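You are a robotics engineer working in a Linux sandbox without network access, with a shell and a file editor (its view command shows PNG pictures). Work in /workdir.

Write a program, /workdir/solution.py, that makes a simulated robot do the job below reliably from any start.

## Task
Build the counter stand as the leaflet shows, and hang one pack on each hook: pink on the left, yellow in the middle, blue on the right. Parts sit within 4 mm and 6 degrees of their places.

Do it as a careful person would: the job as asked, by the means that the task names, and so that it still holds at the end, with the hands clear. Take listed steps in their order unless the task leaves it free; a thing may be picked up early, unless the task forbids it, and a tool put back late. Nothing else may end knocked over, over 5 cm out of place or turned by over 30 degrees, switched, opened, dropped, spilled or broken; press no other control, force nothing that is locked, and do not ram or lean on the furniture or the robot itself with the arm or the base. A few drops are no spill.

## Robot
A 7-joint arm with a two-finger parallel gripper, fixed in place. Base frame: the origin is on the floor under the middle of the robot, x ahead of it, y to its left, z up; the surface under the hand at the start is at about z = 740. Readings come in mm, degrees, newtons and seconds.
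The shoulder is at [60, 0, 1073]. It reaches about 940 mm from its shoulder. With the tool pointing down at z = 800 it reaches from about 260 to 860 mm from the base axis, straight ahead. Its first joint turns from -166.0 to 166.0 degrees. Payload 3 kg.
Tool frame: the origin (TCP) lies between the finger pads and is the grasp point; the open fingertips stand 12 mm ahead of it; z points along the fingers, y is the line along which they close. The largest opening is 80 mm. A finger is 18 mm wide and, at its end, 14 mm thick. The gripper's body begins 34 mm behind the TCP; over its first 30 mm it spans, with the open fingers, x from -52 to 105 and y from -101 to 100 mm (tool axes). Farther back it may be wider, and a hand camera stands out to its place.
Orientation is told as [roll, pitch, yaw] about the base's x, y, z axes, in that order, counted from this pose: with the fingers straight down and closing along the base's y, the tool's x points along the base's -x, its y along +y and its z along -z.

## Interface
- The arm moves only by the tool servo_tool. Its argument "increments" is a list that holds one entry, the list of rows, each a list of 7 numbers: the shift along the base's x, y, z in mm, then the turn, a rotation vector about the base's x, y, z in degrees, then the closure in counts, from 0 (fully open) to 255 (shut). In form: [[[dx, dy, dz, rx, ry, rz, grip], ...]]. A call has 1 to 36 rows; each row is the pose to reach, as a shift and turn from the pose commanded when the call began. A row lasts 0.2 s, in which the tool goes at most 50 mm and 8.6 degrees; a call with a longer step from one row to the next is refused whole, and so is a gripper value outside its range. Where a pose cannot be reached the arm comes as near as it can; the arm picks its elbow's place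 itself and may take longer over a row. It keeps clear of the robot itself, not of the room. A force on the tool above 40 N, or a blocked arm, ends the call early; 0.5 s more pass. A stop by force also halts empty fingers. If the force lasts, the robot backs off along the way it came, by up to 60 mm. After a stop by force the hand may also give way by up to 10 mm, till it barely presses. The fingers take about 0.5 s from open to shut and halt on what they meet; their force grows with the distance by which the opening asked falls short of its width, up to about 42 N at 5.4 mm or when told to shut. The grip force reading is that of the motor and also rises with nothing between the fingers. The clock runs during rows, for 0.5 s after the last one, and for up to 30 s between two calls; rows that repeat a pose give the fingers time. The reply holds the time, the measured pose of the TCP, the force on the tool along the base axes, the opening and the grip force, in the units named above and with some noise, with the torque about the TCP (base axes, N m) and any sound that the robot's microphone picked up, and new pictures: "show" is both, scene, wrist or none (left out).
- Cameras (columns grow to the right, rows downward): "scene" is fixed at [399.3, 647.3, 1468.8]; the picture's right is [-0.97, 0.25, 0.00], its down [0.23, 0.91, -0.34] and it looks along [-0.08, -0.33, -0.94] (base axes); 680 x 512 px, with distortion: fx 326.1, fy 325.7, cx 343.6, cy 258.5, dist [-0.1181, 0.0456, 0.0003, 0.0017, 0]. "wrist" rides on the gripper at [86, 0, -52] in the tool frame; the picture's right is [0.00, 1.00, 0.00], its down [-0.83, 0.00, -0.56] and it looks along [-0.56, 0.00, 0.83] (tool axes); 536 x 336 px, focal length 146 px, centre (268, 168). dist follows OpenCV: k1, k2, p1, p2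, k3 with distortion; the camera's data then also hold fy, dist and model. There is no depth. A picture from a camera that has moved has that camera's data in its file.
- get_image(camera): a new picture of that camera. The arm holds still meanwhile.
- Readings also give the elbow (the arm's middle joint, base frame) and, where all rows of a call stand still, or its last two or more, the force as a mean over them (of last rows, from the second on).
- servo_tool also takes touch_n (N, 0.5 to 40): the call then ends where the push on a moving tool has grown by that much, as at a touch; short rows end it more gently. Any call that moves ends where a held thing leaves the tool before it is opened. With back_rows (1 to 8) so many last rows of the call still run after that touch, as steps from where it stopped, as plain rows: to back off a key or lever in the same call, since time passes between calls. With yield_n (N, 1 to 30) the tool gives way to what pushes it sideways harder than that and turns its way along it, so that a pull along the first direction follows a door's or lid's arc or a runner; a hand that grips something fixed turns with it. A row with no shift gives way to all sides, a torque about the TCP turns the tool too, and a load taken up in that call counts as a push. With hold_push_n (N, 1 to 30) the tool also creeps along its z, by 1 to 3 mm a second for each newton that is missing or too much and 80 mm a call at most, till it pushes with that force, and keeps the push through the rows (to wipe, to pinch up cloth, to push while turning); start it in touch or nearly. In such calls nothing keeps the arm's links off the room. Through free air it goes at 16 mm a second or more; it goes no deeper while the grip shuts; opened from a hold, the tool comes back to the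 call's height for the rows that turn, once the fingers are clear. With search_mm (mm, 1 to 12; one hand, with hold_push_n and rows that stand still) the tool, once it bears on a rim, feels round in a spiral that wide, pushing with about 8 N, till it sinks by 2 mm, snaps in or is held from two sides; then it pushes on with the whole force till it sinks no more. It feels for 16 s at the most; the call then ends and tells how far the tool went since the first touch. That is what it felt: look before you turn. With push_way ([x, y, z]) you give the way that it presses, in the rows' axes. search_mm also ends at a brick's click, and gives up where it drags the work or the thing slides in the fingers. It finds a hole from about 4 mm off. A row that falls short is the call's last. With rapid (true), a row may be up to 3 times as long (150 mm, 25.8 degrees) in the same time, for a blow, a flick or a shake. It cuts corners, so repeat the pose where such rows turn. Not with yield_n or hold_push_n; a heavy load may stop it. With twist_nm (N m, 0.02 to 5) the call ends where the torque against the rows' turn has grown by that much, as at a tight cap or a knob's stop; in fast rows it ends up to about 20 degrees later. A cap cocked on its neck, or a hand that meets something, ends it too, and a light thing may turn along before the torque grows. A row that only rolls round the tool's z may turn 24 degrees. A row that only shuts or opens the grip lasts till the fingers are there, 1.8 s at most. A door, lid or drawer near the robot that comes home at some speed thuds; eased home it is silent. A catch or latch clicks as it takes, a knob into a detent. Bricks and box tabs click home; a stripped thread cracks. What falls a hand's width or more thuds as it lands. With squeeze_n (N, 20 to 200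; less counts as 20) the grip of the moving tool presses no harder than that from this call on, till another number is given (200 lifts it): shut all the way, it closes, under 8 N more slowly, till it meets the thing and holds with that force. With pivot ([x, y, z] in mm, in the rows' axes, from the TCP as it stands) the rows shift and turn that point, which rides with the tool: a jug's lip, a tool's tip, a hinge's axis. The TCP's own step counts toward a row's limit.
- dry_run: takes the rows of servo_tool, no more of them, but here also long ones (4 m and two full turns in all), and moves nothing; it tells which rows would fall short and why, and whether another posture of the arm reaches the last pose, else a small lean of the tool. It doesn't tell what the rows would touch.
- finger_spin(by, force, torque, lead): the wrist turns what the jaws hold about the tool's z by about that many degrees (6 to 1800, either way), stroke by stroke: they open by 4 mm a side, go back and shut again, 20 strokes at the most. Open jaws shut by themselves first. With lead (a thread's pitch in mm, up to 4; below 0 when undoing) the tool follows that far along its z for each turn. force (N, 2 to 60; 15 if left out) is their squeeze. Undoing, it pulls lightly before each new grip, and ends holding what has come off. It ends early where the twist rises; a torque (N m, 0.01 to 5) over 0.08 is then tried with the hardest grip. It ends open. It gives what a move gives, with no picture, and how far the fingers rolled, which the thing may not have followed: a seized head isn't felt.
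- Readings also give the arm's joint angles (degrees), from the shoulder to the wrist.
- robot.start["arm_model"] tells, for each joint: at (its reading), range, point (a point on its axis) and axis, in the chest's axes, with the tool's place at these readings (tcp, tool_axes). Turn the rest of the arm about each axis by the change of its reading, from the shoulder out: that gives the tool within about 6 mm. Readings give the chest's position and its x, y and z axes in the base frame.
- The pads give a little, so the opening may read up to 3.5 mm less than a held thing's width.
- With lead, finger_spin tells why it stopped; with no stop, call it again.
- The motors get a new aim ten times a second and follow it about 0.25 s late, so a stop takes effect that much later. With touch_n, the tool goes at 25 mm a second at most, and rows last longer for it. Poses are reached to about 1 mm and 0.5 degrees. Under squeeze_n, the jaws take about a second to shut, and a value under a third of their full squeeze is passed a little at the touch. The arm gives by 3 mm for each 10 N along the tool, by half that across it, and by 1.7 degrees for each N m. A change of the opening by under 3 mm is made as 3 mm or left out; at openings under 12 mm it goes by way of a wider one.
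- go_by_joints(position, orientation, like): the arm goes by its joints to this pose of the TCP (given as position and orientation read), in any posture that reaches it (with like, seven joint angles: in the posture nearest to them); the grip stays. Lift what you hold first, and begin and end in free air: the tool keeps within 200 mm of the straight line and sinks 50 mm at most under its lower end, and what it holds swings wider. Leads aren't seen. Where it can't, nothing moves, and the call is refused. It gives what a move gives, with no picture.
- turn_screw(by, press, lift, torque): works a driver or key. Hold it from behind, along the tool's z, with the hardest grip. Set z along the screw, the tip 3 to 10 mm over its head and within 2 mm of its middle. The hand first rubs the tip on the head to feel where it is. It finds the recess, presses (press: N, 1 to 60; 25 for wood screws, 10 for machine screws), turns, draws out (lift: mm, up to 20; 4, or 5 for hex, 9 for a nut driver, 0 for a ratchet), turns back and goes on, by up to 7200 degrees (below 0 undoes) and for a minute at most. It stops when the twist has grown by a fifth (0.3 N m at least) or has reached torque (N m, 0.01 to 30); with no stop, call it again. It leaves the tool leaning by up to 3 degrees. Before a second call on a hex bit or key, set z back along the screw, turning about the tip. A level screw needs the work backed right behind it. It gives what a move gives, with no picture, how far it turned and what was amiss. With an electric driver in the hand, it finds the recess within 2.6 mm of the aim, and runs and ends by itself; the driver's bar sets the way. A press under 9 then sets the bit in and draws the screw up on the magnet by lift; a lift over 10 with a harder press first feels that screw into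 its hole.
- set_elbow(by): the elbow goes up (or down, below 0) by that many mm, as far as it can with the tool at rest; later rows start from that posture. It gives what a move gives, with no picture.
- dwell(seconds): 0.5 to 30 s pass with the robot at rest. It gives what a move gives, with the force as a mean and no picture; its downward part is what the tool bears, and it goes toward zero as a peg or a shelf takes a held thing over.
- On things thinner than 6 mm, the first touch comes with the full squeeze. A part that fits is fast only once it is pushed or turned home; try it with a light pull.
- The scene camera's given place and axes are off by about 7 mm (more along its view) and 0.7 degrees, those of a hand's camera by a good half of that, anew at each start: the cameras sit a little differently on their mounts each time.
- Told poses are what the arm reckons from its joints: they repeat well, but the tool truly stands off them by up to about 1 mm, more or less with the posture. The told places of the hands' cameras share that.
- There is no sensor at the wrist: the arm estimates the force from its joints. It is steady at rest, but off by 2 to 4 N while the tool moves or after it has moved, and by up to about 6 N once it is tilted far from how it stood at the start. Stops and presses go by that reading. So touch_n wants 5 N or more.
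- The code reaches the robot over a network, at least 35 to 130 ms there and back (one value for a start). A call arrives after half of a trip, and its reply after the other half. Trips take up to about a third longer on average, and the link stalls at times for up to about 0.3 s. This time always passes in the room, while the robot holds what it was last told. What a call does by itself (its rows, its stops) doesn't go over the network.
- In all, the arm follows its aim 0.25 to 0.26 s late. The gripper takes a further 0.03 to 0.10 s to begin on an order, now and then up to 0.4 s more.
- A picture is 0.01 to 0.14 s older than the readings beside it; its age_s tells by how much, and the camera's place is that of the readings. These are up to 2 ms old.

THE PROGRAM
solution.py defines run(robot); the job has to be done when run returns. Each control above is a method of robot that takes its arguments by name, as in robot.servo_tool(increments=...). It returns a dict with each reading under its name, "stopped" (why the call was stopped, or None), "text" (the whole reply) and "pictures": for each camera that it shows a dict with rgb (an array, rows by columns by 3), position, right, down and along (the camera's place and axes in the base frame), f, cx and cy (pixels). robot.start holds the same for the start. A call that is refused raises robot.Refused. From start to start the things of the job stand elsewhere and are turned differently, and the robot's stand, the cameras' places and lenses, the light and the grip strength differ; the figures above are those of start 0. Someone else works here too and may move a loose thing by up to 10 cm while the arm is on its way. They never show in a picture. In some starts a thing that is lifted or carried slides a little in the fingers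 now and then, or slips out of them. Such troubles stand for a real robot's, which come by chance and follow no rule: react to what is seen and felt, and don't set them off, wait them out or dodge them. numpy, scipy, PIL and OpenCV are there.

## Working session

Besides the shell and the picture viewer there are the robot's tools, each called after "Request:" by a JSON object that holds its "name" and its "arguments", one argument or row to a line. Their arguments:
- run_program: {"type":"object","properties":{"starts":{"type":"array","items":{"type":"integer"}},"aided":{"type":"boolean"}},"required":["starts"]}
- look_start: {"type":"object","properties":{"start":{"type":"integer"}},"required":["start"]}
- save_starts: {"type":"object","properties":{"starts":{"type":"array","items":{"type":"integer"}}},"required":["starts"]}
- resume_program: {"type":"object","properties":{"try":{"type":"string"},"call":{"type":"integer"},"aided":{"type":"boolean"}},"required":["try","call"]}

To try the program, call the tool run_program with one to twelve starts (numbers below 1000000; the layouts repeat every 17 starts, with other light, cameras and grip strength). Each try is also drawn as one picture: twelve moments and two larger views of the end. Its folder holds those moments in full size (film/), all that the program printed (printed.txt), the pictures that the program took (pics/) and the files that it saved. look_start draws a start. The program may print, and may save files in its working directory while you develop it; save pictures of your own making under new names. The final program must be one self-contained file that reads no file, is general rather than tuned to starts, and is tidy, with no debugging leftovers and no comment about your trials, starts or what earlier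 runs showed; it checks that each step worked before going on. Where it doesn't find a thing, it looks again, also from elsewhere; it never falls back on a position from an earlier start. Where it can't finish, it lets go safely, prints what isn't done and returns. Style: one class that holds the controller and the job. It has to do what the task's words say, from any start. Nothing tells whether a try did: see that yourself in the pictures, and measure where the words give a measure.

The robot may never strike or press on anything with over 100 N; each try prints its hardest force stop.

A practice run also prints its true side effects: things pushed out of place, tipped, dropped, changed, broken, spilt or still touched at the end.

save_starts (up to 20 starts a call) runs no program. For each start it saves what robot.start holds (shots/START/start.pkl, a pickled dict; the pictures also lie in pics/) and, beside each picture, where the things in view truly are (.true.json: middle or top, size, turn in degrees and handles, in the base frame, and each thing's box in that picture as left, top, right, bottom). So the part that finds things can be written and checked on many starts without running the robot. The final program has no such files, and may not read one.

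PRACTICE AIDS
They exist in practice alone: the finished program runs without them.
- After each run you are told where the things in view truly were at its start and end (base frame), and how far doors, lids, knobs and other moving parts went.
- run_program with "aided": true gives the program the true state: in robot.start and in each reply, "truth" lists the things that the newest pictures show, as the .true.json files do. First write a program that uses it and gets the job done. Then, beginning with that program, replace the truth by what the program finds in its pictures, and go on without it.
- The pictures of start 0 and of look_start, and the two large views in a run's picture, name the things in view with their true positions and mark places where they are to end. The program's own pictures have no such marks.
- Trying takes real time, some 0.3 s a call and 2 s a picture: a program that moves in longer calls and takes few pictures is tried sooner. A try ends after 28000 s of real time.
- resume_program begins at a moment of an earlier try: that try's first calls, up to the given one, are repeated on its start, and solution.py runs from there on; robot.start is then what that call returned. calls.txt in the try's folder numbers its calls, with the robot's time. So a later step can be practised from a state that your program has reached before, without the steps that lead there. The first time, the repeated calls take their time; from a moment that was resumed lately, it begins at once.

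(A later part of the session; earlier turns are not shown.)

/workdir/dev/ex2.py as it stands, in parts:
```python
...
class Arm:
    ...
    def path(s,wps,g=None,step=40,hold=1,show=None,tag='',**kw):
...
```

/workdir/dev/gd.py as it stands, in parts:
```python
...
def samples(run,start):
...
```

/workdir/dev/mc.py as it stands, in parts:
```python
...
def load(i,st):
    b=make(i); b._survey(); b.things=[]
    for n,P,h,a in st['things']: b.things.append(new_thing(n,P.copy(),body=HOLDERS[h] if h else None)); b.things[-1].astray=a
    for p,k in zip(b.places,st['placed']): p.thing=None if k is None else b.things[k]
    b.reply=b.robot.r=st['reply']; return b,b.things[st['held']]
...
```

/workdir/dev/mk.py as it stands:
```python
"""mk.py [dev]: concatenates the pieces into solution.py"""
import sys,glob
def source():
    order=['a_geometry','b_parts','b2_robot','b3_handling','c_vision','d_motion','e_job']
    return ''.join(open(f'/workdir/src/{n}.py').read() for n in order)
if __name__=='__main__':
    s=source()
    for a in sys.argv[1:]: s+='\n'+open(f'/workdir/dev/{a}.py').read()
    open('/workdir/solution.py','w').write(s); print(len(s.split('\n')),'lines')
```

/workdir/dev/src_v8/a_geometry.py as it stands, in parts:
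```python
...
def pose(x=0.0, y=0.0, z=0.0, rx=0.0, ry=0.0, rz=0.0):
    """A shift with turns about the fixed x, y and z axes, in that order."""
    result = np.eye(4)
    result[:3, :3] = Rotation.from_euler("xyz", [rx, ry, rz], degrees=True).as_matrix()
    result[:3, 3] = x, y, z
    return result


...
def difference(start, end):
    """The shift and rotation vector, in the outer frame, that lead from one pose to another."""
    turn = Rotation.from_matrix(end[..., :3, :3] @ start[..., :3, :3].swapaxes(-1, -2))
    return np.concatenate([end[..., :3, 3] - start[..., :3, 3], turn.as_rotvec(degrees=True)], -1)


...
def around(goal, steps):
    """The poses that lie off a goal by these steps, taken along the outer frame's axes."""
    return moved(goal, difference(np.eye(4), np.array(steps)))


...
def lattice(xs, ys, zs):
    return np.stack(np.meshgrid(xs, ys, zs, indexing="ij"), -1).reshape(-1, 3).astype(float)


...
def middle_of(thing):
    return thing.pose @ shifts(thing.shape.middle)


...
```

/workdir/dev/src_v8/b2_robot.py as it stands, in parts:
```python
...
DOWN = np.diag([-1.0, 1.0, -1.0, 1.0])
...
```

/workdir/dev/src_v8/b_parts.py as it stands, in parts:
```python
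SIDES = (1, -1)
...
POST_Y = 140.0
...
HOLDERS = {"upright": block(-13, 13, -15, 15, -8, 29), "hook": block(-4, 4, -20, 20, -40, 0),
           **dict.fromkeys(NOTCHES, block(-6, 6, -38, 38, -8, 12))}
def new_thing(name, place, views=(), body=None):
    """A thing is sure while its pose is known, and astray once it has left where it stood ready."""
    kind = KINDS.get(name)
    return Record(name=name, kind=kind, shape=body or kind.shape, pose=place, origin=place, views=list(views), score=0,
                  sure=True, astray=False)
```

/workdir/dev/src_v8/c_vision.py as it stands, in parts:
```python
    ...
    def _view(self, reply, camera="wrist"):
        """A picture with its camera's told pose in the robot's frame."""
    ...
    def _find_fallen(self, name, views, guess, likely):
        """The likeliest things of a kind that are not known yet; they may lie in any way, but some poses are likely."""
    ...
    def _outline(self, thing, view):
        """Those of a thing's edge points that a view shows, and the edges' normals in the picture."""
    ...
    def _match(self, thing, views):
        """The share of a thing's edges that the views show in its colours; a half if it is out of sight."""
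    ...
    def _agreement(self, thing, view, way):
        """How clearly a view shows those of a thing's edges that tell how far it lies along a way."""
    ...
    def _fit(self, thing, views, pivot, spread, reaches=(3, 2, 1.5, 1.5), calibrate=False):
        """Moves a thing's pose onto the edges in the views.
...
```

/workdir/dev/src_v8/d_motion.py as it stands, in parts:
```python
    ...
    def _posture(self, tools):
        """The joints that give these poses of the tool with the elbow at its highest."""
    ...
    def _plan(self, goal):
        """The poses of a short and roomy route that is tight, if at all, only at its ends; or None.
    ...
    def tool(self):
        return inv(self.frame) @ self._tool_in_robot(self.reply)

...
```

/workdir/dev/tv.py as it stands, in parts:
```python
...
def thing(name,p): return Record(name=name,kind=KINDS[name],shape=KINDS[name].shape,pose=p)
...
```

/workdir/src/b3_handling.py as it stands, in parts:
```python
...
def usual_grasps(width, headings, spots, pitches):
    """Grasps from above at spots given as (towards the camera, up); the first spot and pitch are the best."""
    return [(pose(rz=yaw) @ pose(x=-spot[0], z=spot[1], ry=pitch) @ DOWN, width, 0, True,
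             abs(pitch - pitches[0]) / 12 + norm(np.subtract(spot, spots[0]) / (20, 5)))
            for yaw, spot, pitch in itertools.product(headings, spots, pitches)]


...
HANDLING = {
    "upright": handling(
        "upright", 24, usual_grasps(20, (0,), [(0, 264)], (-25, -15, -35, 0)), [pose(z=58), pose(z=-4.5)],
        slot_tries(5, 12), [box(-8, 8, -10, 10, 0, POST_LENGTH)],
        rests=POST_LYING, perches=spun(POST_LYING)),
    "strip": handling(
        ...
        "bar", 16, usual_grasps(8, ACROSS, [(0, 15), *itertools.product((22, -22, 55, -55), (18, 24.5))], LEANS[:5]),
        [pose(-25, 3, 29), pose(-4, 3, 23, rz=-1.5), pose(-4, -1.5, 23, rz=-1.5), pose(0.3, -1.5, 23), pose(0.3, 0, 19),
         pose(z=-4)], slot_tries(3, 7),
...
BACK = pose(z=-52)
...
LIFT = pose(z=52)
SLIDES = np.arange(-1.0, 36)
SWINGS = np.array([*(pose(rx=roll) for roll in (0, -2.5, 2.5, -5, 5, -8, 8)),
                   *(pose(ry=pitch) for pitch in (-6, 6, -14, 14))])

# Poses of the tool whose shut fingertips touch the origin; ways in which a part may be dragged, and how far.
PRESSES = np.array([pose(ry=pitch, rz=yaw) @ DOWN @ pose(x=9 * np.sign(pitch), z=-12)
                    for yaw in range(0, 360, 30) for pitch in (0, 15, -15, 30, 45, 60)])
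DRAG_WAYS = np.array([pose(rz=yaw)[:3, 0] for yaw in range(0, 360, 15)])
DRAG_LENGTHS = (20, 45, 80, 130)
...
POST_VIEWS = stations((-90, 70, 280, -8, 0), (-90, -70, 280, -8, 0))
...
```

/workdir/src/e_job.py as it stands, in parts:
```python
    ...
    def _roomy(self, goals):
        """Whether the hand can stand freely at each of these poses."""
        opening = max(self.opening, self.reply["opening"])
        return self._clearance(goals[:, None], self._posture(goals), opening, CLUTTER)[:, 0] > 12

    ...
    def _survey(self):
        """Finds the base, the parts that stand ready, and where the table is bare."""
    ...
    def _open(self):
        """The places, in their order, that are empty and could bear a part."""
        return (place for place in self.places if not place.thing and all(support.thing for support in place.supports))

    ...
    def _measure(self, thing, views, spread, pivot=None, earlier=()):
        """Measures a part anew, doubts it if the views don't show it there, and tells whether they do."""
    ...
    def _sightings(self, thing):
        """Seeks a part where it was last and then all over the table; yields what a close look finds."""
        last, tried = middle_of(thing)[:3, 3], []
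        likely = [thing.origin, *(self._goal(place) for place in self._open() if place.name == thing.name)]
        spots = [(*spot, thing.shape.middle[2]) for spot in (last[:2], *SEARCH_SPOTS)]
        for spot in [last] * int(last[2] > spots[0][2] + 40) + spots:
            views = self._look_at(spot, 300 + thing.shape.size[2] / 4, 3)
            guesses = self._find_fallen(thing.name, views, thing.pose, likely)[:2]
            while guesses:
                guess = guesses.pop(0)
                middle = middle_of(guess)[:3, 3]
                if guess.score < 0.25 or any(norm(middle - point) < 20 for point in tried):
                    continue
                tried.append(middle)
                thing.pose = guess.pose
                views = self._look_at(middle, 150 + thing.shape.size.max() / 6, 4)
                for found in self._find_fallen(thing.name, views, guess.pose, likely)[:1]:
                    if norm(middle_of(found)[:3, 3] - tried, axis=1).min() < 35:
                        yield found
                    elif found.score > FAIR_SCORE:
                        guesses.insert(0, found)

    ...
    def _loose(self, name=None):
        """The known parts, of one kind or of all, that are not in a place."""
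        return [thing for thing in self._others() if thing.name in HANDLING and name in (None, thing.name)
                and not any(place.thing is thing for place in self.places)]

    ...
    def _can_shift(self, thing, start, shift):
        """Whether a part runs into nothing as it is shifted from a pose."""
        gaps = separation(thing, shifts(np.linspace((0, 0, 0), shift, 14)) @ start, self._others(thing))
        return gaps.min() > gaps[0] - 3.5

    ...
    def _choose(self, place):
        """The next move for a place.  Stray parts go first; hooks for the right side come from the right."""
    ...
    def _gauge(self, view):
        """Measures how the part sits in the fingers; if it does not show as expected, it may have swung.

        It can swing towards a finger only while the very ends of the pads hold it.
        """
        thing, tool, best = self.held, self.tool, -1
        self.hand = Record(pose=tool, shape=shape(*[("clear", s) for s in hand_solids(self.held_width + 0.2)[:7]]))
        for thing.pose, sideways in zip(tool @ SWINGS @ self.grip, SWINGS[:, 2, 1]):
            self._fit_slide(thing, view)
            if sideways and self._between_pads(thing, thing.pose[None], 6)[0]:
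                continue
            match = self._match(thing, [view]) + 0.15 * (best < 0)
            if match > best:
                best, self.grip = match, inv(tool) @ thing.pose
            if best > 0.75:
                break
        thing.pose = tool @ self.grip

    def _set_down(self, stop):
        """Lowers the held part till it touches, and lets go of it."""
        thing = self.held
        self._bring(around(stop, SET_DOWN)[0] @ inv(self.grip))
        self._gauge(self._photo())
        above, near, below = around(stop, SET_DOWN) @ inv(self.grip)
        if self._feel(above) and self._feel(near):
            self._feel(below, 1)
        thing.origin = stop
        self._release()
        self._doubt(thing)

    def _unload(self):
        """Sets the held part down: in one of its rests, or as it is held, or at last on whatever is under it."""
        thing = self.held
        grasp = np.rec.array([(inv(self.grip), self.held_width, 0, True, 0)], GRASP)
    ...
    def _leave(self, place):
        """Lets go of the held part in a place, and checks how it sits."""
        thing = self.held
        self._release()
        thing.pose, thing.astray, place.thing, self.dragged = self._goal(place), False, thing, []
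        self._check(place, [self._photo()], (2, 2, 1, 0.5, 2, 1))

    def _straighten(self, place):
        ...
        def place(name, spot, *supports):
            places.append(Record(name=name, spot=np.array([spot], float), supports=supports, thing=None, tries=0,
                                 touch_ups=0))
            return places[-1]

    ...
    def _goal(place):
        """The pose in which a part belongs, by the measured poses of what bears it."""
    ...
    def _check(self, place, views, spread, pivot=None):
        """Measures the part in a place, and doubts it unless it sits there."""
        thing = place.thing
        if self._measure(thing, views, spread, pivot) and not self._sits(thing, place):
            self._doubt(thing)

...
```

```bash
cd /workdir; cat > dev/h1018.py <<'E'
import sys,json,glob,os,pickle,time; sys.path.insert(0,'/workdir/dev')
from mk import source
exec(source())
np.set_printoptions(precision=1,suppress=True,linewidth=190)
def show(T): return np.r_[T[:3,3],Rotation.from_matrix(T[:3,:3]).as_euler('xyz',degrees=True)]
d='/workdir/runs/037_start1018/'
calls=[l.split() for l in open(d+'calls.txt')]
gi=[(int(c[0]),float(c[1])) for c in calls if c[3]=='get_image']
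ps=sorted(glob.glob(d+'pics/*.png'),key=lambda p:int(os.path.basename(p).split('_')[0]))[2:]
P={g[0]:p for g,p in zip(gi,ps)}; CL=dict(gi)
class R:
    start=pickle.load(open('/workdir/shots/1018/start.pkl','rb')); Refused=KeyError
class B(StandBuilder):
    n=0
    def at(s,c,opening=None):
        cam='scene' if 'scene' in P[c] else 'wrist'
        j=json.load(open(P[c][:-3]+'json'))
        if cam=='wrist' and s.mount is not None:
            told=np.eye(4); told[:3,:3]=Rotation.from_matrix(np.column_stack([j[k] for k in('right','down','along')])).as_matrix(); told[:3,3]=j['position']
            T=told@inv(s.mount)@DOWN
            s.reply=dict(s.reply,position=T[:3,3].tolist(),orientation=Rotation.from_matrix(T[:3,:3]).as_euler('xyz',degrees=True).tolist())
            s.reply['joint angles']=s._posture(s.tool[None])[0].tolist()
        if opening: s.reply=dict(s.reply,opening=opening)
        return s._view(dict(pictures={cam:dict(j,rgb=cv2.imread(P[c])[...,::-1].copy())}),cam)
    def _photo(s,camera='wrist'):
        s.n+=1; return s.at(gi[s.n-1][0])
    def _travel(s,goal): s.goal=goal; return True
    def _look_from(s,goals):
        out=[]
        for g in goals[s._roomy(goals)]:
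            out.append(s._photo()); print('view',gi[s.n-1],show(s.tool@DOWN),show(g@DOWN))
        return out
KEYS=('frame','eye','mount','white','table_tint','hand_rim','room','margin')
def fresh():
    b=B(R); st=pickle.load(open('/tmp/s1018.pkl','rb'))
    for k in KEYS: setattr(b,k,st[k])
    for name,Q,holder in st['things']: b.things.append(new_thing(name,Q,body=HOLDERS[holder] if holder else None))
    # parts of the lower row and the strip stand in their places
    for p in b.places[:10]:
        loose=b._loose(p.name); key={'hook':lambda t:0,'bar':lambda t:-t.pose[1,3]}.get(p.name,lambda t:-t.pose[0,3])
        t=min(loose,key=key); t.pose=b._goal(p); p.thing=t
    return b
def draw(b,v,things,k=2):
    im=cv2.resize(v.rgb,None,fx=k,fy=k,interpolation=cv2.INTER_CUBIC)
    for t in things:
        for p in b._outline(t,v)[1]: cv2.circle(im,tuple(np.round((p+.5)*k-.5).astype(int).tolist()),1,(0,255,255),-1)
    return im
if __name__=='__main__':
    b=B(R); b._survey()
    print(show(b.frame),difference(np.eye(4),b.eye))
    for t in b.things: print(t.name,show(t.pose),round(t.score,2))
    pickle.dump(dict({k:getattr(b,k) for k in KEYS},things=[(t.name,t.pose,next((n for n in HOLDERS if HOLDERS[n] is t.shape),None)) for t in b.things]),open('/tmp/s1018.pkl','wb'))
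    for c,t in gi:
        if 580<t<1100: b.at(c); print(c,t,show(b.tool@DOWN))
E
time python3 dev/h1018.py
```

```text
view (4, 6.0) [-150.   389.1  345.5   -0.1   -0.1   -0.1] [-150.  390.  345.    0.    0.    0.]
view (6, 8.5) [-129.1  130.   345.5    0.1    0.1   40. ] [-130.  130.  345.    0.    0.   40.]
view (8, 11.8) [-150.9 -109.8  345.7   -0.    -0.4  -40.1] [-150. -110.  345.    0.    0.  -40.]
view (11, 14.9) [-169.4 -329.7  345.6   -0.1    0.2    0. ] [-170. -330.  345.    0.    0.    0.]
view (13, 19.8) [-60.   38.3 120.5   0.1  -0.   80.1] [-60.  40. 120.   0.   0.  80.]
view (15, 22.7) [-10.   -1.2 150.2  -0.1 -20.3  29.9] [-10.   0. 150.   0. -20.  30.]
view (18, 26.9) [-89.6  -1.1 130.4   0.1  22.    0.3] [-90.   0. 130.   0.  22.   0.]
view (21, 31.3) [-59.9 -20.4 120.8  -0.1   0.1 -80.2] [-60. -20. 120.   0.   0. -80.]
view (23, 34.8) [-191.5 -231.   221.5    0.1  -10.2  -25.2] [-190. -230.  220.   -0.  -10.  -25.]
view (25, 36.9) [-190.  -410.4  222.    -0.1   -9.9   15. ] [-190. -410.  220.    0.  -10.   15.]
[594.1 383.2 739.5   0.    0.   45. ] [ 2.6 -1.5 -0.2 -0.2  0.3 -0.2]
base [0. 0. 0. 0. 0. 0.] 0.57
leaflet [139.3 312.1   1.8  -0.7  30.2  -7.8] 0.67
header [-74.7 385.7   6.    0.5   1.  -90.1] 0.62
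strip [-51.5 311.3   8.7  -0.1  -1.5 -88.8] 0.95
bar [-75.6 234.8   7.6   0.1   0.4 -90. ] 0.84
bar [-67.3 499.8  -0.2   0.    0.1 -78. ] 0.53
upright [  65.  -250.6    7.5   -0.2    0.2   -0.4] 0.68
upright [  65.6 -330.6    7.4   -0.2    0.1   -0.1] 0.66
pink [-187.9 -320.6    8.9   -0.    -0.2   -1. ] 0.76
pink [-130.4 -400.3    8.4   -0.    -0.1    0.6] 0.71
yellow [-188.5 -400.3    8.2   -0.1   -0.     0.4] 0.72
yellow [-130.6 -240.8    7.8   -0.1    0.1    0.3] 0.69
blue [-188.4 -240.1    8.5    0.2   -0.     0.1] 0.68
blue [-130.5 -320.5    8.     0.    -0.1    0.3] 0.67
hook [ -10.  -225.3   39.3   -0.1   -1.9   -0.3] 0.74
hook [ -10.1 -344.9   39.3   -0.1   -1.9    0.1] 0.7
hook [ -10.2 -265.    39.5   -0.1   -2.    -0.2] 0.69
hook [  -9.9 -305.1   39.4   -0.1   -2.    -0.2] 0.68
hook [  -9.6 -385.    39.    -0.    -2.    -0.2] 0.65
hook [  -9.6 -425.1   39.    -0.    -2.    -0.4] 0.61
holder [  65.  -250.6    7.5   -0.2    0.2   -0.4] 0
holder [  65.6 -330.6    7.4   -0.2    0.1   -0.1] 0
holder [-187.9 -320.6    8.9   -0.    -0.2   -1. ] 0
holder [-130.4 -400.3    8.4   -0.    -0.1    0.6] 0
holder [-188.5 -400.3    8.2   -0.1   -0.     0.4] 0
holder [-130.6 -240.8    7.8   -0.1    0.1    0.3] 0
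holder [-188.4 -240.1    8.5    0.2   -0.     0.1] 0
holder [-130.5 -320.5    8.     0.    -0.1    0.3] 0
holder [ -10.  -225.3   39.3   -0.1   -1.9   -0.3] 0
holder [ -10.1 -344.9   39.3   -0.1   -1.9    0.1] 0
holder [ -10.2 -265.    39.5   -0.1   -2.    -0.2] 0
holder [  -9.9 -305.1   39.4   -0.1   -2.    -0.2] 0
holder [  -9.6 -385.    39.    -0.    -2.    -0.2] 0
holder [  -9.6 -425.1   39.    -0.    -2.    -0.4] 0
259 589.6 [-46.4  18.5 169.3  -0.5   0.6  90. ]
261 594.2 [-90.6  69.1 281.9   0.1  -8.2  -0.2]
263 596.0 [-90.6 -70.6 281.6   0.2  -8.2  -0.1]
266 603.4 [-46.5 503.6  77.6   0.1  -0.4  12. ]
273 624.1 [-40.5 -19.8 281.6  -0.2   0.1 -89.8]
282 637.0 [-14.  -21.7 300.3   0.5  -0.6 -91.1]
284 642.5 [ -12.3 -378.4  107.4    1.8   -5.7  -90.1]
290 660.0 [-17.8 -84.9 301.8  -0.2  -6.  -90.2]
298 672.1 [-16.8 -79.8 300.2   0.8  -5.8 -90.7]
300 676.6 [ -12.8 -251.3   99.3    2.1   29.8  -89.3]
306 693.6 [-17.2  83.8 302.1  -0.1  30.  -89.7]
313 706.2 [-17.9  84.7 302.7   0.1  29.6 -89.9]
320 718.8 [-17.7  85.6 301.2   0.2  30.  -90.2]
327 731.4 [-16.5  85.3 302.2   0.4  29.4 -90.1]
334 744.0 [-19.6  85.  302.    0.2  29.1 -90.1]
341 756.7 [-18.6  86.9 301.4  -0.1  29.5 -90.2]
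348 769.3 [-18.7  82.9 301.1  -0.   29.5 -90.2]
355 782.0 [-17.8  89.8 301.    0.   29.5 -90.7]
362 795.1 [-18.1  76.9 301.6  -0.2  29.5 -90.4]
371 823.2 [-209.2 -117.6  221.2    0.   -20.2   89.9]
373 826.2 [-296.8  -67.8  220.7   -0.   -20.2   29.9]
375 830.3 [-227.5   -7.5  241.5   -0.    -0.1  -30. ]
377 835.1 [-163.8  -13.9  115.3   -0.   -19.8  -60. ]
380 839.9 [-129.2  -19.2  111.1   -0.1   -0.2    0. ]
382 846.7 [-156.1  -23.7  115.2    0.2  -20.1  120. ]
384 850.5 [-191.3  -17.4  110.5   -0.4   -0.2  179.7]
387 861.9 [-170.8 -331.4  346.6   -0.1   -0.2    0.2]
389 864.1 [-150.9 -109.6  346.2   -0.1    0.1  -39.9]
391 867.5 [-129.7  128.4  347.3   -0.    -0.5   39.7]
393 870.5 [-150.6  389.1  346.5   -0.1    0.    -0.1]
395 873.1 [-111.5  198.9  290.7    0.4  -13.8   -0. ]
397 876.5 [-120.3   60.8  361.    -0.4  -22.   -60. ]
399 879.9 [-120.8 -201.4  291.8    0.3  -15.2   -0.2]
401 885.6 [ -14.4 -100.9  454.9   -0.2  -20.2   90.1]
403 889.6 [-114.    -3.3  455.7    0.1  -20.1   -0.1]
405 893.4 [-15.7  95.7 456.   -0.4 -19.8 -89.9]
407 898.2 [-110.7  199.2  290.7   -0.   -14.2   -0.2]
409 901.8 [-120.4   59.3  361.8    0.2  -21.7  -60.2]
411 905.2 [-120.8 -200.7  291.1   -0.2  -15.3    0. ]
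414 918.1 [ -79.   179.5  365.5    0.2  -19.9 -150.1]
416 922.0 [-89.6 135.1 366.5  -0.3 -20.4 119.8]
418 927.2 [-42.8 161.7 354.5  -0.2  20.1  -0.1]
420 929.9 [-139.3  161.7  366.3   -0.3  -20.2    0.3]
422 938.8 [ -85.3 -118.1  400.3    0.1  -19.9 -120.2]
424 942.8 [-130.  -130.7  401.5   -0.1  -20.2  -29.9]
426 946.3 [ -37.4 -146.9  389.5    0.1   20.1   -0.1]
428 950.8 [-101.1 -178.5  401.5   -0.1  -20.2   89.9]
430 955.7 [  1.  -39.8 334.   -0.1 -19.9 119.9]
432 959.8 [ 38.5  19.6 322.3   0.2  19.5  30.1]
434 963.2 [-47.9 -12.7 333.1  -0.2 -19.9  -0.1]
436 967.0 [-16.7  20.1 333.2   0.2 -19.6 -90.1]
438 971.2 [-110.9  198.9  290.6   -0.1  -14.3   -0.1]
440 974.5 [-120.8   59.3  361.4   -0.3  -22.   -60. ]
442 977.9 [-121.  -201.   290.7    0.3  -15.2   -0.1]
444 986.9 [-90.7  69.6 281.6   0.   -7.7  -0. ]
446 988.6 [-90.6 -71.6 281.1  -0.1  -8.3   0.2]
448 1004.3 [ -15.9 -109.6  412.9    0.1  -20.1   89.9]
450 1007.8 [-114.7  -13.4  412.9   -0.2  -20.4    0.1]
452 1011.8 [-16.3  86.2 412.1   0.1 -19.6 -90.3]
454 1016.4 [-111.   199.5  290.9   -0.4  -14.1    0. ]
456 1019.7 [-120.6   59.3  361.     0.2  -22.   -59.9]
458 1023.0 [-120.8 -200.6  291.    -0.1  -14.9   -0.3]
460 1031.7 [  0.3 -39.6 333.3  -0.1 -20.3 120. ]
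462 1035.9 [ 39.9  18.7 321.6   0.1  20.1  29.9]
464 1039.2 [-49.  -12.7 333.1  -0.  -20.2  -0.1]
467 1043.8 [-16.6  19.5 333.5   0.1 -20.1 -90.1]
469 1048.0 [-110.5  199.4  291.4    0.   -13.9    0. ]
471 1051.4 [-120.7   60.2  360.9   -0.1  -22.1  -60. ]
474 1055.7 [-121.4 -200.9  291.7   -0.   -14.8    0.1]
477 1064.0 [-170.1 -330.1  345.5    0.2   -0.1   -0.1]
479 1066.4 [-151.1 -110.5  346.9   -0.1   -0.2  -40.1]
481 1070.2 [-129.8  129.4  346.2    0.     0.1   39.9]
483 1072.8 [-150.7  389.   346.7   -0.2   -0.3    0.1]
485 1075.4 [-110.5  199.3  291.4    0.1  -13.7    0.1]
487 1078.8 [-121.1   59.8  360.9    0.   -22.4  -60. ]
489 1082.2 [-120.8 -200.9  291.7   -0.1  -14.9   -0. ]
491 1086.0 [-90.6  69.7 281.6   0.   -8.1  -0.3]
493 1087.8 [-90.  -71.6 281.3   0.1  -8.2   0.2]
real	0m38.240s
user	0m43.331s
sys	0m0.750s
```

```bash
cd /workdir; cat > /tmp/t2.py <<'E'
import sys; sys.path.insert(0,'/workdir/dev')
from h1018 import *
b=fresh()
vs=[b.at(c,13) for c in (261,263)]
for post in b.places[:2]:
    b._check(post, vs, (0.4, 0.4, 0.5, 0.5, 0.5, 0.7), post.thing.pose @ pose(z=15)); print('post',show(post.thing.pose))
low=b.places[3]; b._check(low,vs,(2,2,1,.5,2,1)); print('low bar',show(low.thing.pose),b._match(low.thing,vs))
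up=b.places[10]; t=b._loose('bar')[0]; goal=b._goal(up); print('goal',show(goal))
ims=[]
v=b.at(266,24); b._measure(t,[v],(3,3,1,.5,1,2)); print('before grasp',show(t.pose),b._match(t,[v]), show(inv(t.pose)@b.tool@inv(BACK)@DOWN)); ims.append(draw(b,v,[t])[:,376:696])
v=b.at(273,7)
g=usual_grasps(8,(-90,),[(-22,24.5)],(0,))[0][0]
b.held=t; b.held_width=8; b.grip=inv(g); t.pose=b.tool@b.grip; print('nominal',show(t.pose))
b._gauge(v); print('gauge',show(t.pose),b._match(t,[v])); ims.append(draw(b,v,[t])[:,376:696])
best=[]
for rx in np.arange(-8,8.1,1):
  for z in np.arange(-2,9,1.):
    for y in np.arange(-6,6.1,1):
      t.pose=b.tool@pose(x=y,z=z,ry=rx)@b.grip
      best.append((b._agreement(t,v,np.array([0,1.,0])),rx,z,y))
best.sort(reverse=True); print(np.array(best[:6])*(100,1,1,1))
_,rx,z,y=best[0]; t.pose=b.tool@pose(x=y,z=z,ry=rx)@b.grip; print(show(t.pose),b._match(t,[v])); ims.append(draw(b,v,[t])[:,376:696])
b.held=None
v=b.at(282,24); t.pose=goal; up.thing=t; b._check(up,[v],(2,2,1,.5,2,1)); print('after release',show(t.pose),b._match(t,[v]),t.sure); ims.append(draw(b,v,[t])[:,376:696])
vs=[b.at(c,24) for c in (444,446)]
t.pose=goal; t.sure=True; up.thing=t; b._fit(t,vs,middle_of(t),(2,2,1,.5,2,1),(5,3,2,1.5,1.5)); print('front',show(t.pose),b._match(t,vs))
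cv2.imwrite('/tmp/m1018.png',np.hstack(ims)[...,::-1])
b.things=[x for x in b.things if x is not t]; up.thing=None
for cs in ((401,403,405),(430,432,434,436,438,440,442)):
    vs=[b.at(c,24) for c in cs]; t0=time.time()
    f=b._find_fallen('bar',vs,goal,[goal]); print([(round(x.score,2),show(x.pose)) for x in f[:2]],time.time()-t0)
t=f[0]; t.astray=True; b.things.append(t); b.at(446,24)
print('can lift',b._can_shift(t,t.pose,LIFT[:3,3]))
try:
    m=b._choose(up); print(m.cost,m.stop,m.shift,show(m.thing.pose@pose(rz=m.flip)@m.grasp.pose@DOWN))
except RuntimeError as e: print(e)
pickle.dump(t.pose,open('/tmp/slant.pkl','wb'))
E
time python3 /tmp/t2.py
```

```text
post [  0.1 139.9  13.6  -0.   -0.7   0. ]
post [   0.1 -140.    13.9    0.1   -0.7    0.3]
low bar [-12.3  -0.9 106.1  -0.   -4.8   0. ] 0.9242364757813115
goal [-14.7  -0.2 227.1   0.    0.    0. ]
before grasp [-75.6 234.8   7.6   0.1   0.4 -90. ] 0.06352437299395365 [-269.1   29.4   16.1   -0.3   -0.2  102. ]
nominal [-40.6   2.2 257.1   0.1   0.2   0.2]
gauge [-40.1   2.4 255.4  -0.5   0.2   0.4] 0.7353937691304742
[[61.9 -2.   3.   0. ]
 [49.1 -3.   4.  -1. ]
 [48.7 -2.   2.   1. ]
 [48.4  1.   5.  -1. ]
 [47.8 -5.   2.   1. ]
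 [46.7 -2.   4.   0. ]]
[-40.1   1.4 251.6  -2.5   0.2   0.4] 0.8962275418220088
after release [-14.6  -0.4 227.3   0.    0.6  -0.3] 0.5070595569331604 False
front [-14.5  -1.5 228.   -0.   -0.3   0.5] 0.09023835433599277
[(np.float64(0.25), array([-32.1, 129.9, 257.6,  90.2,  17.2,  84.4])), (np.float64(0.14), array([ -15.6,   -1.9,  246. , -179.7,   -0.2,    0.1]))] 2.29498028755188
[(np.float64(0.27), array([ -23.5,   79.1,  167.8, -101.5,    0.5,  -13.1])), (np.float64(0.25), array([-29.9,  57.6, 230.6,  88.9,  28.6,  82.6]))] 4.248392820358276
can lift True
15.661872920988252 None None [-33.9  89.4 150.7 -15.9 -43.4  -1.9]
real	0m14.716s
user	0m14.555s
sys	0m0.312s
```

View /tmp/m1018.png

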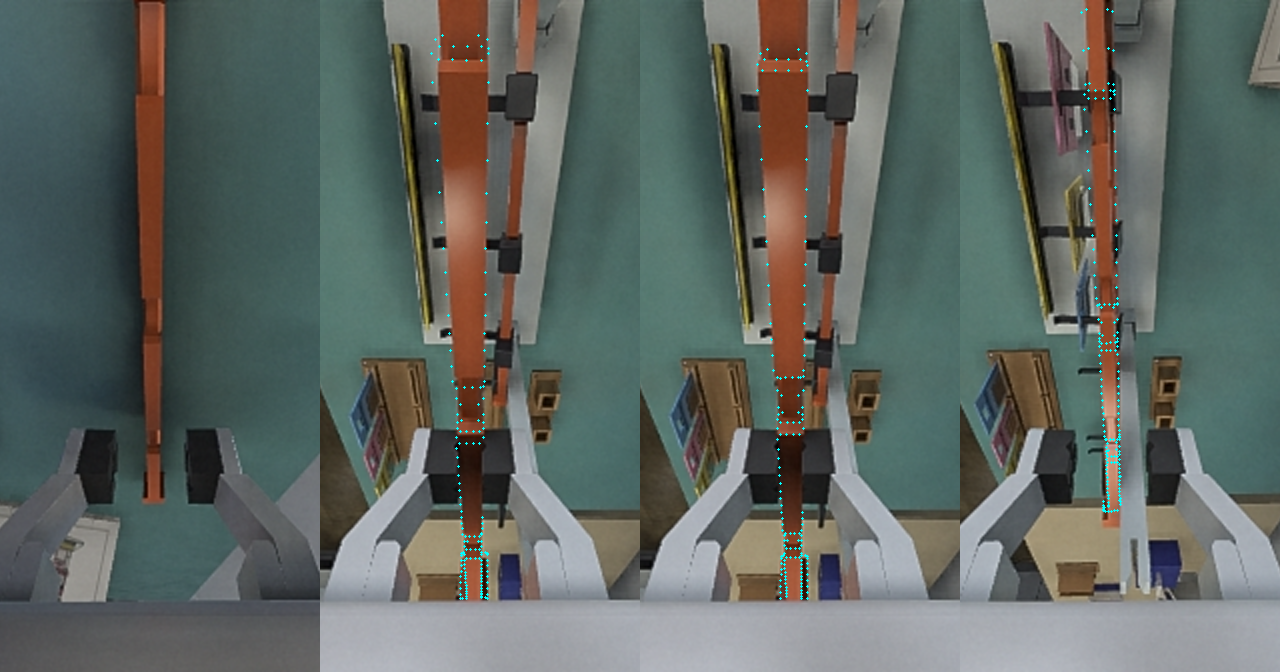

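```bash
cd /workdir; cp -r src /tmp/src_v3; python3 - <<'E'
import glob
def rep(a,b):
    hit=[f for f in glob.glob('/workdir/src/*.py') if a in open(f).read()]
    assert len(hit)==1,(a,hit)
    s=open(hit[0]).read(); assert s.count(a)==1; open(hit[0],'w').write(s.replace(a,b))
rep('''[pose(-25, 3, 29), pose(-4, 3, 23, rz=-1.5), pose(-4, -1.5, 23, rz=-1.5), pose(0.3, -1.5, 23), pose(0.3, 0, 19),''',
    '''[pose(-25, 3, 35), pose(-4, 3, 32, rz=-1.5), pose(-4, -1.5, 32, rz=-1.5), pose(0.3, -1.5, 32), pose(0.3, 0, 28),''')
rep('''SLIDES = np.arange(-1.0, 36)
''','''SLIDES = np.arange(-1.0, 36)
''')
rep('''                   *(pose(ry=pitch) for pitch in (-6, 6, -14, 14))])
''','''                   *(pose(ry=pitch) for pitch in (-6, 6, -14, 14))])

# Ways in which a bar may have slid and tipped in the fingers, and in which it may hang from one cradle.
SAGS = np.array([pose(x=x, z=z, ry=pitch) for x, z, pitch in lattice((-1, 0, 1), range(-2, 7), range(-5, 6))])
SLANTS = [pose(y=s * POST_Y, rx=s * angle) @ pose(y=-s * POST_Y) for s in SIDES for angle in range(4, 22, 2)]
''')
rep('''            if best > 0.75:
                break
        thing.pose = tool @ self.grip
''','''            if best > 0.75:
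                break
        thing.pose = tool @ self.grip
        if thing.name == "bar":
            self._fit_sag(thing, view)

    def _fit_sag(self, bar, view):
        """Corrects the held bar's pose by its notches, since even a slight tilt takes its ends far off."""
        tool, along, merits = self.tool, bar.pose[:3, 1], []
        usual = self._agreement(bar, view, along)
        starts = tool @ SAGS @ self.grip
        for bar.pose in starts:
            merits.append(self._agreement(bar, view, along))
        bar.pose = starts[np.argmax(merits)]
        self._fit(bar, [view], tool, (1, 0.3, 0.7, 0.3, 0.7, 0.3), (1.5, 1.5))
        if self._agreement(bar, view, along) > 1.4 * usual:
            self.grip = inv(tool) @ bar.pose
        bar.pose = tool @ self.grip
''')
rep('''        likely = [thing.origin, *(self._goal(place) for place in self._open() if place.name == thing.name)]
''','''        goals = [self._goal(place) for place in self._open() if place.name == thing.name]
        likely = [thing.origin, *goals, *(goal @ slant for goal in goals for slant in SLANTS if thing.name == "bar")]
''')
rep('''        """Lets go of the held part in a place, and checks how it sits."""
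''','''        """Lets go of the held part in a place, and checks how it sits; a bar's slant shows only from the front."""
''')
rep('''        self._check(place, [self._photo()], (2, 2, 1, 0.5, 2, 1))
''','''        close_view, spread = self._photo(), (2, 2, 1, 0.5, 2, 1)
        if place.name == "bar":
            self._check(place, self._look_from(POST_VIEWS), spread)
        if place.thing:
            self._check(place, [close_view], spread)
''')
E
cat > /tmp/t3.py <<'E'
import sys; sys.path.insert(0,'/workdir/dev')
from h1018 import *
b=fresh()
vs=[b.at(c,13) for c in (261,263)]
for post in b.places[:2]: b._check(post, vs, (0.4, 0.4, 0.5, 0.5, 0.5, 0.7), post.thing.pose @ pose(z=15))
up=b.places[10]; t=b._loose('bar')[0]; goal=b._goal(up)
v=b.at(273,7)
g=usual_grasps(8,(-90,),[(-22,24.5)],(0,))[0][0]
b.held=t; b.held_width=8; b.grip=inv(g); t.pose=b.tool@b.grip; t0=time.time()
b._gauge(v); print('gauge',show(t.pose),b._match(t,[v]),time.time()-t0)
b.held=None
b.things=[x for x in b.things if x is not t]; up.thing=None
likely=[t.origin,goal,*(goal@s for s in SLANTS)]
ims=[]
for cs in ((401,403,405),(401,403,405,407,409,411),(430,432,434,436,438,440,442)):
    vs=[b.at(c,24) for c in cs]; t0=time.time()
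    f=b._find_fallen('bar',vs,goal,likely); print([(round(x.score,2),show(x.pose)) for x in f[:2]],time.time()-t0)
    ims.append(draw(b,vs[1 if len(cs)==3 else -2],f[:1]))
cv2.imwrite('/tmp/m1018.png',np.hstack(ims)[::2,::2,::-1] if 0 else np.hstack([i[:,220:860] for i in ims])[...,::-1])
t=f[0]; t.astray=True; b.things.append(t); b.at(446,24)
print('can lift',b._can_shift(t,t.pose,LIFT[:3,3]))
try:
    m=b._choose(up); print(m.cost,m.stop,m.shift,show(m.thing.pose@pose(rz=m.flip)@m.grasp.pose@DOWN),show(m.grasp.pose@DOWN))
    t.pose=t.pose@pose(rz=m.flip); T=LIFT@t.pose@m.grasp.pose; Q=b.frame@T@DOWN
    b.reply=dict(b.reply,position=Q[:3,3].tolist(),orientation=Rotation.from_matrix(Q[:3,:3]).as_euler('xyz',degrees=True).tolist(),opening=7)
    b.reply['joint angles']=b._posture(b.tool[None])[0].tolist(); b.held=t; b.grip=inv(m.grasp.pose); b.opening=0; t.pose=b.tool@b.grip
    c=b._plan(around(goal,HANDLING['bar'].entry)[0]@m.grasp.pose)
    print(None if c is None else np.array([show(x@b.grip) for x in c]))
except RuntimeError as e: print(e)
E
(time python3 /tmp/t3.py) 2>&1; cat dev/gd.py | head -50
```

```text
gauge [-40.1   1.3 251.5  -2.6   0.2   0.4] 0.9316795827809033 0.28824615478515625
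[(np.float64(0.53), array([-16.8,  -2.2, 203. , 159.1,  -5. ,   2.6])), (np.float64(0.24), array([ -10.7,  118.9,  269.9, -101.3,   16.2,   49.4]))] 2.6040916442871094
[(np.float64(0.74), array([-16.8,  -2.4, 202.8, 159.1,  -4.4,   2.4])), (np.float64(0.29), array([-105.8,  143.9,  238.1, -140.9,    1.2,   62.3]))] 4.637781381607056
[(np.float64(0.71), array([-16.8,  -2.5, 202.9, 159.1,  -2.3,   1.6])), (np.float64(0.28), array([-63.3,  53. , 233.8, -88.4, -42.5,  44.2]))] 5.171072006225586
can lift True
9.565002836366725 None None [-27.5 -70.8 216.6  84.1 -20.2 -65.8] [-12.   68.6  11.  -90.   -0.   68. ]
[[ -16.8   -2.5  259.3  159.1   -2.3    1.6]
 [-104.3   -2.5  259.3  159.1   -2.3    1.6]
 [-144.5   11.7  257.9  161.4   21.6   31.1]
 [-170.5   11.9  262.   168.6   50.9   57.2]
 [-182.4    9.6  265.4 -164.4   81.7   99.7]
 [-184.8    5.3  264.1  -13.2   66.   -93.5]
 [-175.1   -3.8  260.5   -3.6   37.4  -64.6]
 [-146.7  -10.4  259.5   -0.1   14.1  -34.7]
 [-103.     2.8  262.1    0.     0.     0. ]
 [ -39.7    2.8  262.1    0.     0.     0. ]
 [ -39.7    2.8  262.1    0.     0.     0. ]]

real	0m15.618s
user	0m15.927s
sys	0m0.196s
"""data set of first gauges: (builder, view, thing, nominal grip, true slide)"""
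from off import *
def nums(s): return [float(x) for x in re.findall(r'-?\d+\.?\d*',s)]
def restore(b,st):
    for k in ('frame','eye','mount','white','table_tint','hand_rim','opening','grip','held_width'): setattr(b,k,st[k])
    b._map_table(st['room']>0); b.things=[]; b.snags=list(st['snags'])
    for name,P,sure,astray,holder in st['things']:
        th=new_thing(name,P.copy(),body=HOLDERS[holder] if holder else None); th.sure,th.astray=sure,astray; b.things.append(th)
    for p,i in zip(b.places,st['placed']): p.thing=None if i is None else b.things[i]
    b.held=None if st['held'] is None else b.things[st['held']]
def samples(run,start):
    d='/workdir/runs/%03d_start%d/'%(run,start); t=tape(run,start); S=pickle.load(open(d+'states.pkl','rb')); L=open(d+'log.txt').read().split('\n')
    n=0; cur=None
    for i,l in enumerate(L):
        m=re.match(r'  #(\d+)',l)
        if m: n=int(m.group(1))
        if l.startswith('TAKE'): cur=dict(name=l.split()[1],fit=None,close=None,key=max(k for k in S if isinstance(k,int) and k<=n+1) if n>30 else min(k for k in S if isinstance(k,int)),astray='astray' in l,w=float(l.split(' w ')[1].split()[0]))
        elif cur and l.startswith('    fit') and cur['fit'] is None: cur['fit']=pose(*nums(l[l.index('['):l.index(']')]))
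        elif cur and m and cur['close'] is None and t[n][0]=='servo_tool' and t[n][1]['increments'][0][-1][6]==255: cur['close']=n
        elif cur and l.startswith('MISHAP'): cur=None
        elif cur and l.startswith('    gauge'):
            b=Off(t); restore(b,S[cur['key']]); b.reply=t[cur['close']][2]; T=b.tool
            G=inv(T)@cur['fit']; yaxis=G[:3,:3].T[:,1]; k=np.abs(yaxis).argmax(); a=G[:3,k]*np.sign(yaxis[k])
            G=from_twist(np.r_[0,0,0,np.degrees(np.cross(a,(0,1,0)))])@G
            th=min((x for x in b.things if x.name==cur['name']),key=lambda x:norm(middle_of(x)[:3,3]-(cur['fit']@shifts(x.shape.middle))[:3,3]))
            c0=np.zeros(3) if k==0 or cur['name']!='x' else 0
            G[1,3]-=transform(G,np.array([[0,0,th.shape.middle[2]]]))[0,1]
            slide=None; tr0=t[cur['close']][2].get('truth')
            if tr0 and cur['name'] not in('strip','header'):
                c=(b.frame@cur['fit']@shifts(th.shape.middle))[:3,3]; p0=min((x['centre'] for x in tr0),key=lambda p:norm(p-c)); R0=b._tool_in_robot(b.reply)
            v=b.at(n); b.held_width=cur['w']; b.held=th; b.grip=G; th.pose=b.tool@G
            if tr0 and cur['name'] not in('strip','header'):
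                e=transform(b._tool_in_robot(b.reply)@inv(R0),np.array([p0]))[0]; p1=min((x['centre'] for x in t[n][2]['truth']),key=lambda p:norm(p-e)); slide=e[2]-p1[2]
            if not cur['astray']: yield b,v,th,slide,n
            cur=None
if __name__=='__main__':
    out=[]
    for a in sys.argv[1:]:
        run,start=map(int,a.split(':'))
        for b,v,th,slide,n in samples(run,start):
            out.append(dict(id='%d:%d#%d'%(run,start,n),name=th.name,slide=slide,view=v,tool=b.tool,grip=b.grip,white=b.white,table_tint=b.table_tint))
    pickle.dump(out,open('/tmp/gd.pkl','wb')); print(len(out)); print([(o['id'],o['name'],round(o['slide'],1)) for o in out if o['slide'] is not None and abs(o['slide'])>1.8])
```

View /tmp/m1018.png

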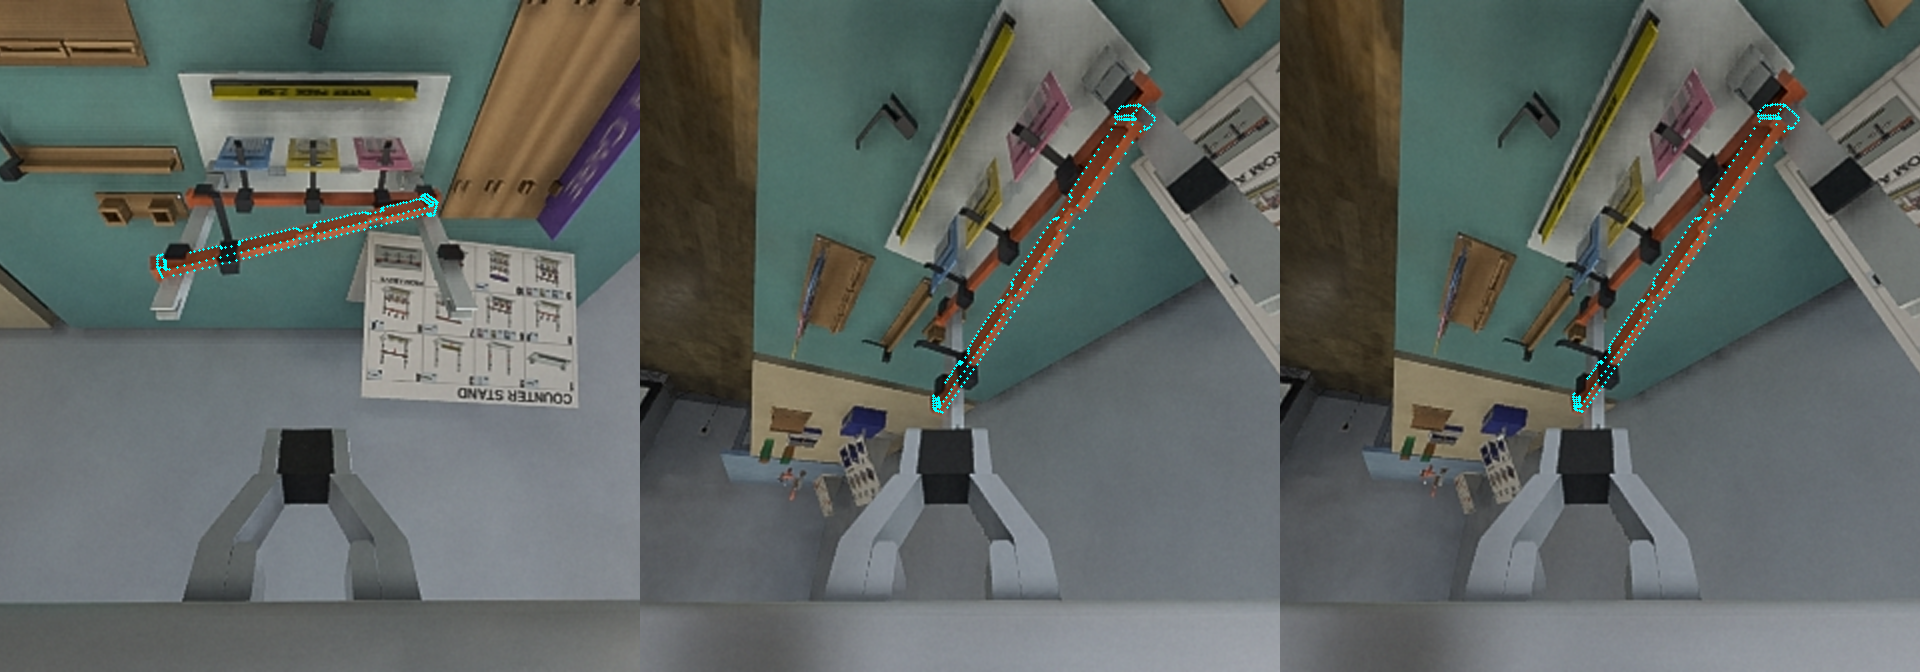

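```bash
cd /workdir; python3 - <<'E'
f='/workdir/src/b3_handling.py'
s=open(f).read()
a='''SLANTS = [pose(y=s * POST_Y, rx=s * angle) @ pose(y=-s * POST_Y) for s in SIDES for angle in range(4, 22, 2)]
'''
assert a in s
open(f,'w').write(s.replace(a,'''SLANTS = [pose(y=s * POST_Y, rx=s * angle) @ pose(y=s * (overhang - POST_Y))
          for s, angle, overhang in lattice(SIDES, range(3, 24, 2), (0, 6, 12))]
'''))
E
cat > /tmp/t4.py <<'E'
import sys; sys.path.insert(0,'/workdir/dev')
from gd import *
import glob,os
runs=sorted(glob.glob('/workdir/runs/03[0-35]_start*'))[int(sys.argv[1])::2]
for r in runs:
    run,start=map(int,re.findall(r'\d+',os.path.basename(r)))
    if not os.path.exists(r+'/states.pkl'): continue
    for b,v,th,slide,n in samples(run,start):
        if th.name!='bar': continue
        g=b.grip; sag=b._fit_sag; b._fit_sag=lambda *a:None; b._gauge(v); old=b.grip; m0=b._match(th,[v]); a0=b._agreement(th,v,th.pose[:3,1])
        sag(th,v); new=b.grip
        print(run,start,n,'old',difference(g,old)[[0,2,4]],'%.2f %.2f'%(m0,a0),'' if new is old else 'NEW %s %.2f %.2f'%(difference(g,new)[[0,2,4]],b._match(th,[v]),b._agreement(th,v,th.pose[:3,1])),flush=True)
E
(timeout 75 python3 /tmp/t4.py 0 > /tmp/o0.txt 2>&1 &  timeout 75 python3 /tmp/t4.py 1 > /tmp/o1.txt 2>&1; wait); cat /tmp/o0.txt /tmp/o1.txt; python3 /tmp/t3.py
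```

```text
30 290 227 old [ 0.7 -0.3 -0.1] 0.91 0.52 
30 294 77 old [0.  0.1 0. ] 0.94 0.49 
30 294 193 old [-0.   0.  -0.1] 0.93 0.47 
30 297 78 old [ 0.2 -0.   0.2] 0.72 0.51 
30 297 199 old [-0.2 -1.   0.1] 0.71 0.37 
30 303 154 old [-0.2 -0.3 -0.2] 0.58 0.50 
31 308 81 old [-0.5  1.7 -1. ] 0.95 0.67 
31 313 81 old [0.  0.3 0.3] 0.79 0.58 
31 313 202 old [ 0.4 -1.1  0.2] 0.92 0.48 
31 316 78 old [-0.6  0.3  0. ] 0.94 0.54 
31 319 34 old [0.1 0.4 0. ] 0.97 0.60 
31 319 222 old [-0.  -0.4  0.1] 0.96 0.56 
32 323 81 old [0.  0.9 0.2] 0.85 0.70 
32 323 197 old [-1.4  0.9  0. ] 0.87 0.69 
32 328 265 old [-0.2  4.4 -0.6] 0.58 0.49 
32 334 254 old [-0.2  0.2 -0. ] 0.89 0.59 
32 334 372 old [0.  0.3 0.1] 0.95 0.60 
32 338 79 old [ 0.5 -0.5  0.2] 0.91 0.55 
32 338 200 old [-0.5 -0.6  0. ] 0.93 0.54 
33 339 261 old [ 0.3  3.  -0.1] 0.88 0.54 
33 373 403 old [-1.   0.1  0. ] 0.77 0.47 
33 401 77 old [ 0.1  0.2 -0.2] 0.92 0.75 
33 401 193 old [-0.1  0.1  0. ] 0.77 0.70 
35 1003 76 old [ 0.2 -1.   0.3] 0.76 0.74 
35 1003 194 old [-0.3 -1.6 -0.2] 0.88 0.51 
30 292 80 old [-0.2 -0.   0.2] 0.81 0.61 
30 292 357 old [ 0.3 -1.1 -0.1] 0.94 0.42 
30 295 268 old [ 0.3  0.3 -0.2] 0.61 0.57 
30 300 104 old [-0.4 -0.6 -0.1] 0.87 0.74 
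30 300 292 old [ 0.7 -1.2 -0.3] 0.61 0.42 
30 305 340 old [-0.1 -0.2  0.3] 0.59 0.55 
31 310 80 old [-0.4 -0.3 -0.2] 0.52 0.55 
31 310 327 old [-0.4 -2.1  0.5] 0.49 0.43 
31 315 75 old [-0.3  0.1  0.1] 0.63 0.38 
31 315 196 old [-0.1  0.5  0.2] 0.78 0.39 
31 318 233 old [ 0.1  1.6 -1.5] 0.87 0.52 
31 320 145 old [-0.  -0.7  0.2] 0.88 0.66 
31 320 260 old [-0.1 -0.3  0.3] 0.84 0.48 
32 325 84 old [-0.1  0.8 -0.3] 0.90 0.71 
32 325 200 old [0.4 0.7 0.4] 0.87 0.63 
32 329 33 old [-0.1 -0.1  0.7] 0.87 0.37 
32 329 317 old [ 0.3 -0.1 -0.5] 0.53 0.37 
32 335 33 old [-0.7  0.1 -0.2] 0.52 0.52 
32 335 234 old [-0.1 -0.6 -0.1] 0.58 0.31 
32 339 553 old [ 0.1 -0.4 -0.2] 0.86 0.58 
33 356 304 old [-0.1 -0.2 -0. ] 0.81 0.26 
33 400 77 old [-0.1  0.   0. ] 0.76 0.42 
33 402 147 old [0.5 0.1 0.2] 0.88 0.68 
33 402 267 old [ 0.5  0.1 -0.1] 0.84 0.60 
35 1009 34 old [0.1 0.8 0.2] 0.82 0.41 
35 1009 318 old [ 0.5 -0.4  0.1] 0.64 0.54 
gauge [-40.1   1.3 251.5  -2.6   0.2   0.4] 0.9316795827809033 0.25696825981140137
[(np.float64(0.58), array([-15.2, -15.7, 184.9, -20.9,  -3.4,   2. ])), (np.float64(0.24), array([ -10.7,  118.9,  269.9, -101.3,   16.2,   49.4]))] 4.774257183074951
[(np.float64(0.79), array([-15.2, -16.1, 184.6, -20.9,  -3.5,   2.1])), (np.float64(0.29), array([-105.8,  143.9,  238.1, -140.9,    1.2,   62.3]))] 9.196156740188599
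[(np.float64(0.78), array([-15.7, -16.2, 184.6, -20.9,  -2.4,   1.6])), (np.float64(0.28), array([-63.3,  53. , 233.8, -88.4, -42.5,  44.2]))] 10.860826015472412
can lift True
0.09271513170534512 None None [-16.5 -10.8 198.6  -2.6  20.9  90.7] [ 0.  0. 15.  0.  0. 90.]
[[ -15.7  -16.2  246.6  -20.9   -2.4    1.6]
 [-114.3  -16.2  263.1  -20.9   -2.4    1.6]
 [-114.3   -2.5  263.1  -20.9   -2.4    1.6]
 [ -39.7    2.8  262.1    0.     0.     0. ]
 [ -39.7    2.8  262.1    0.     0.     0. ]]
```

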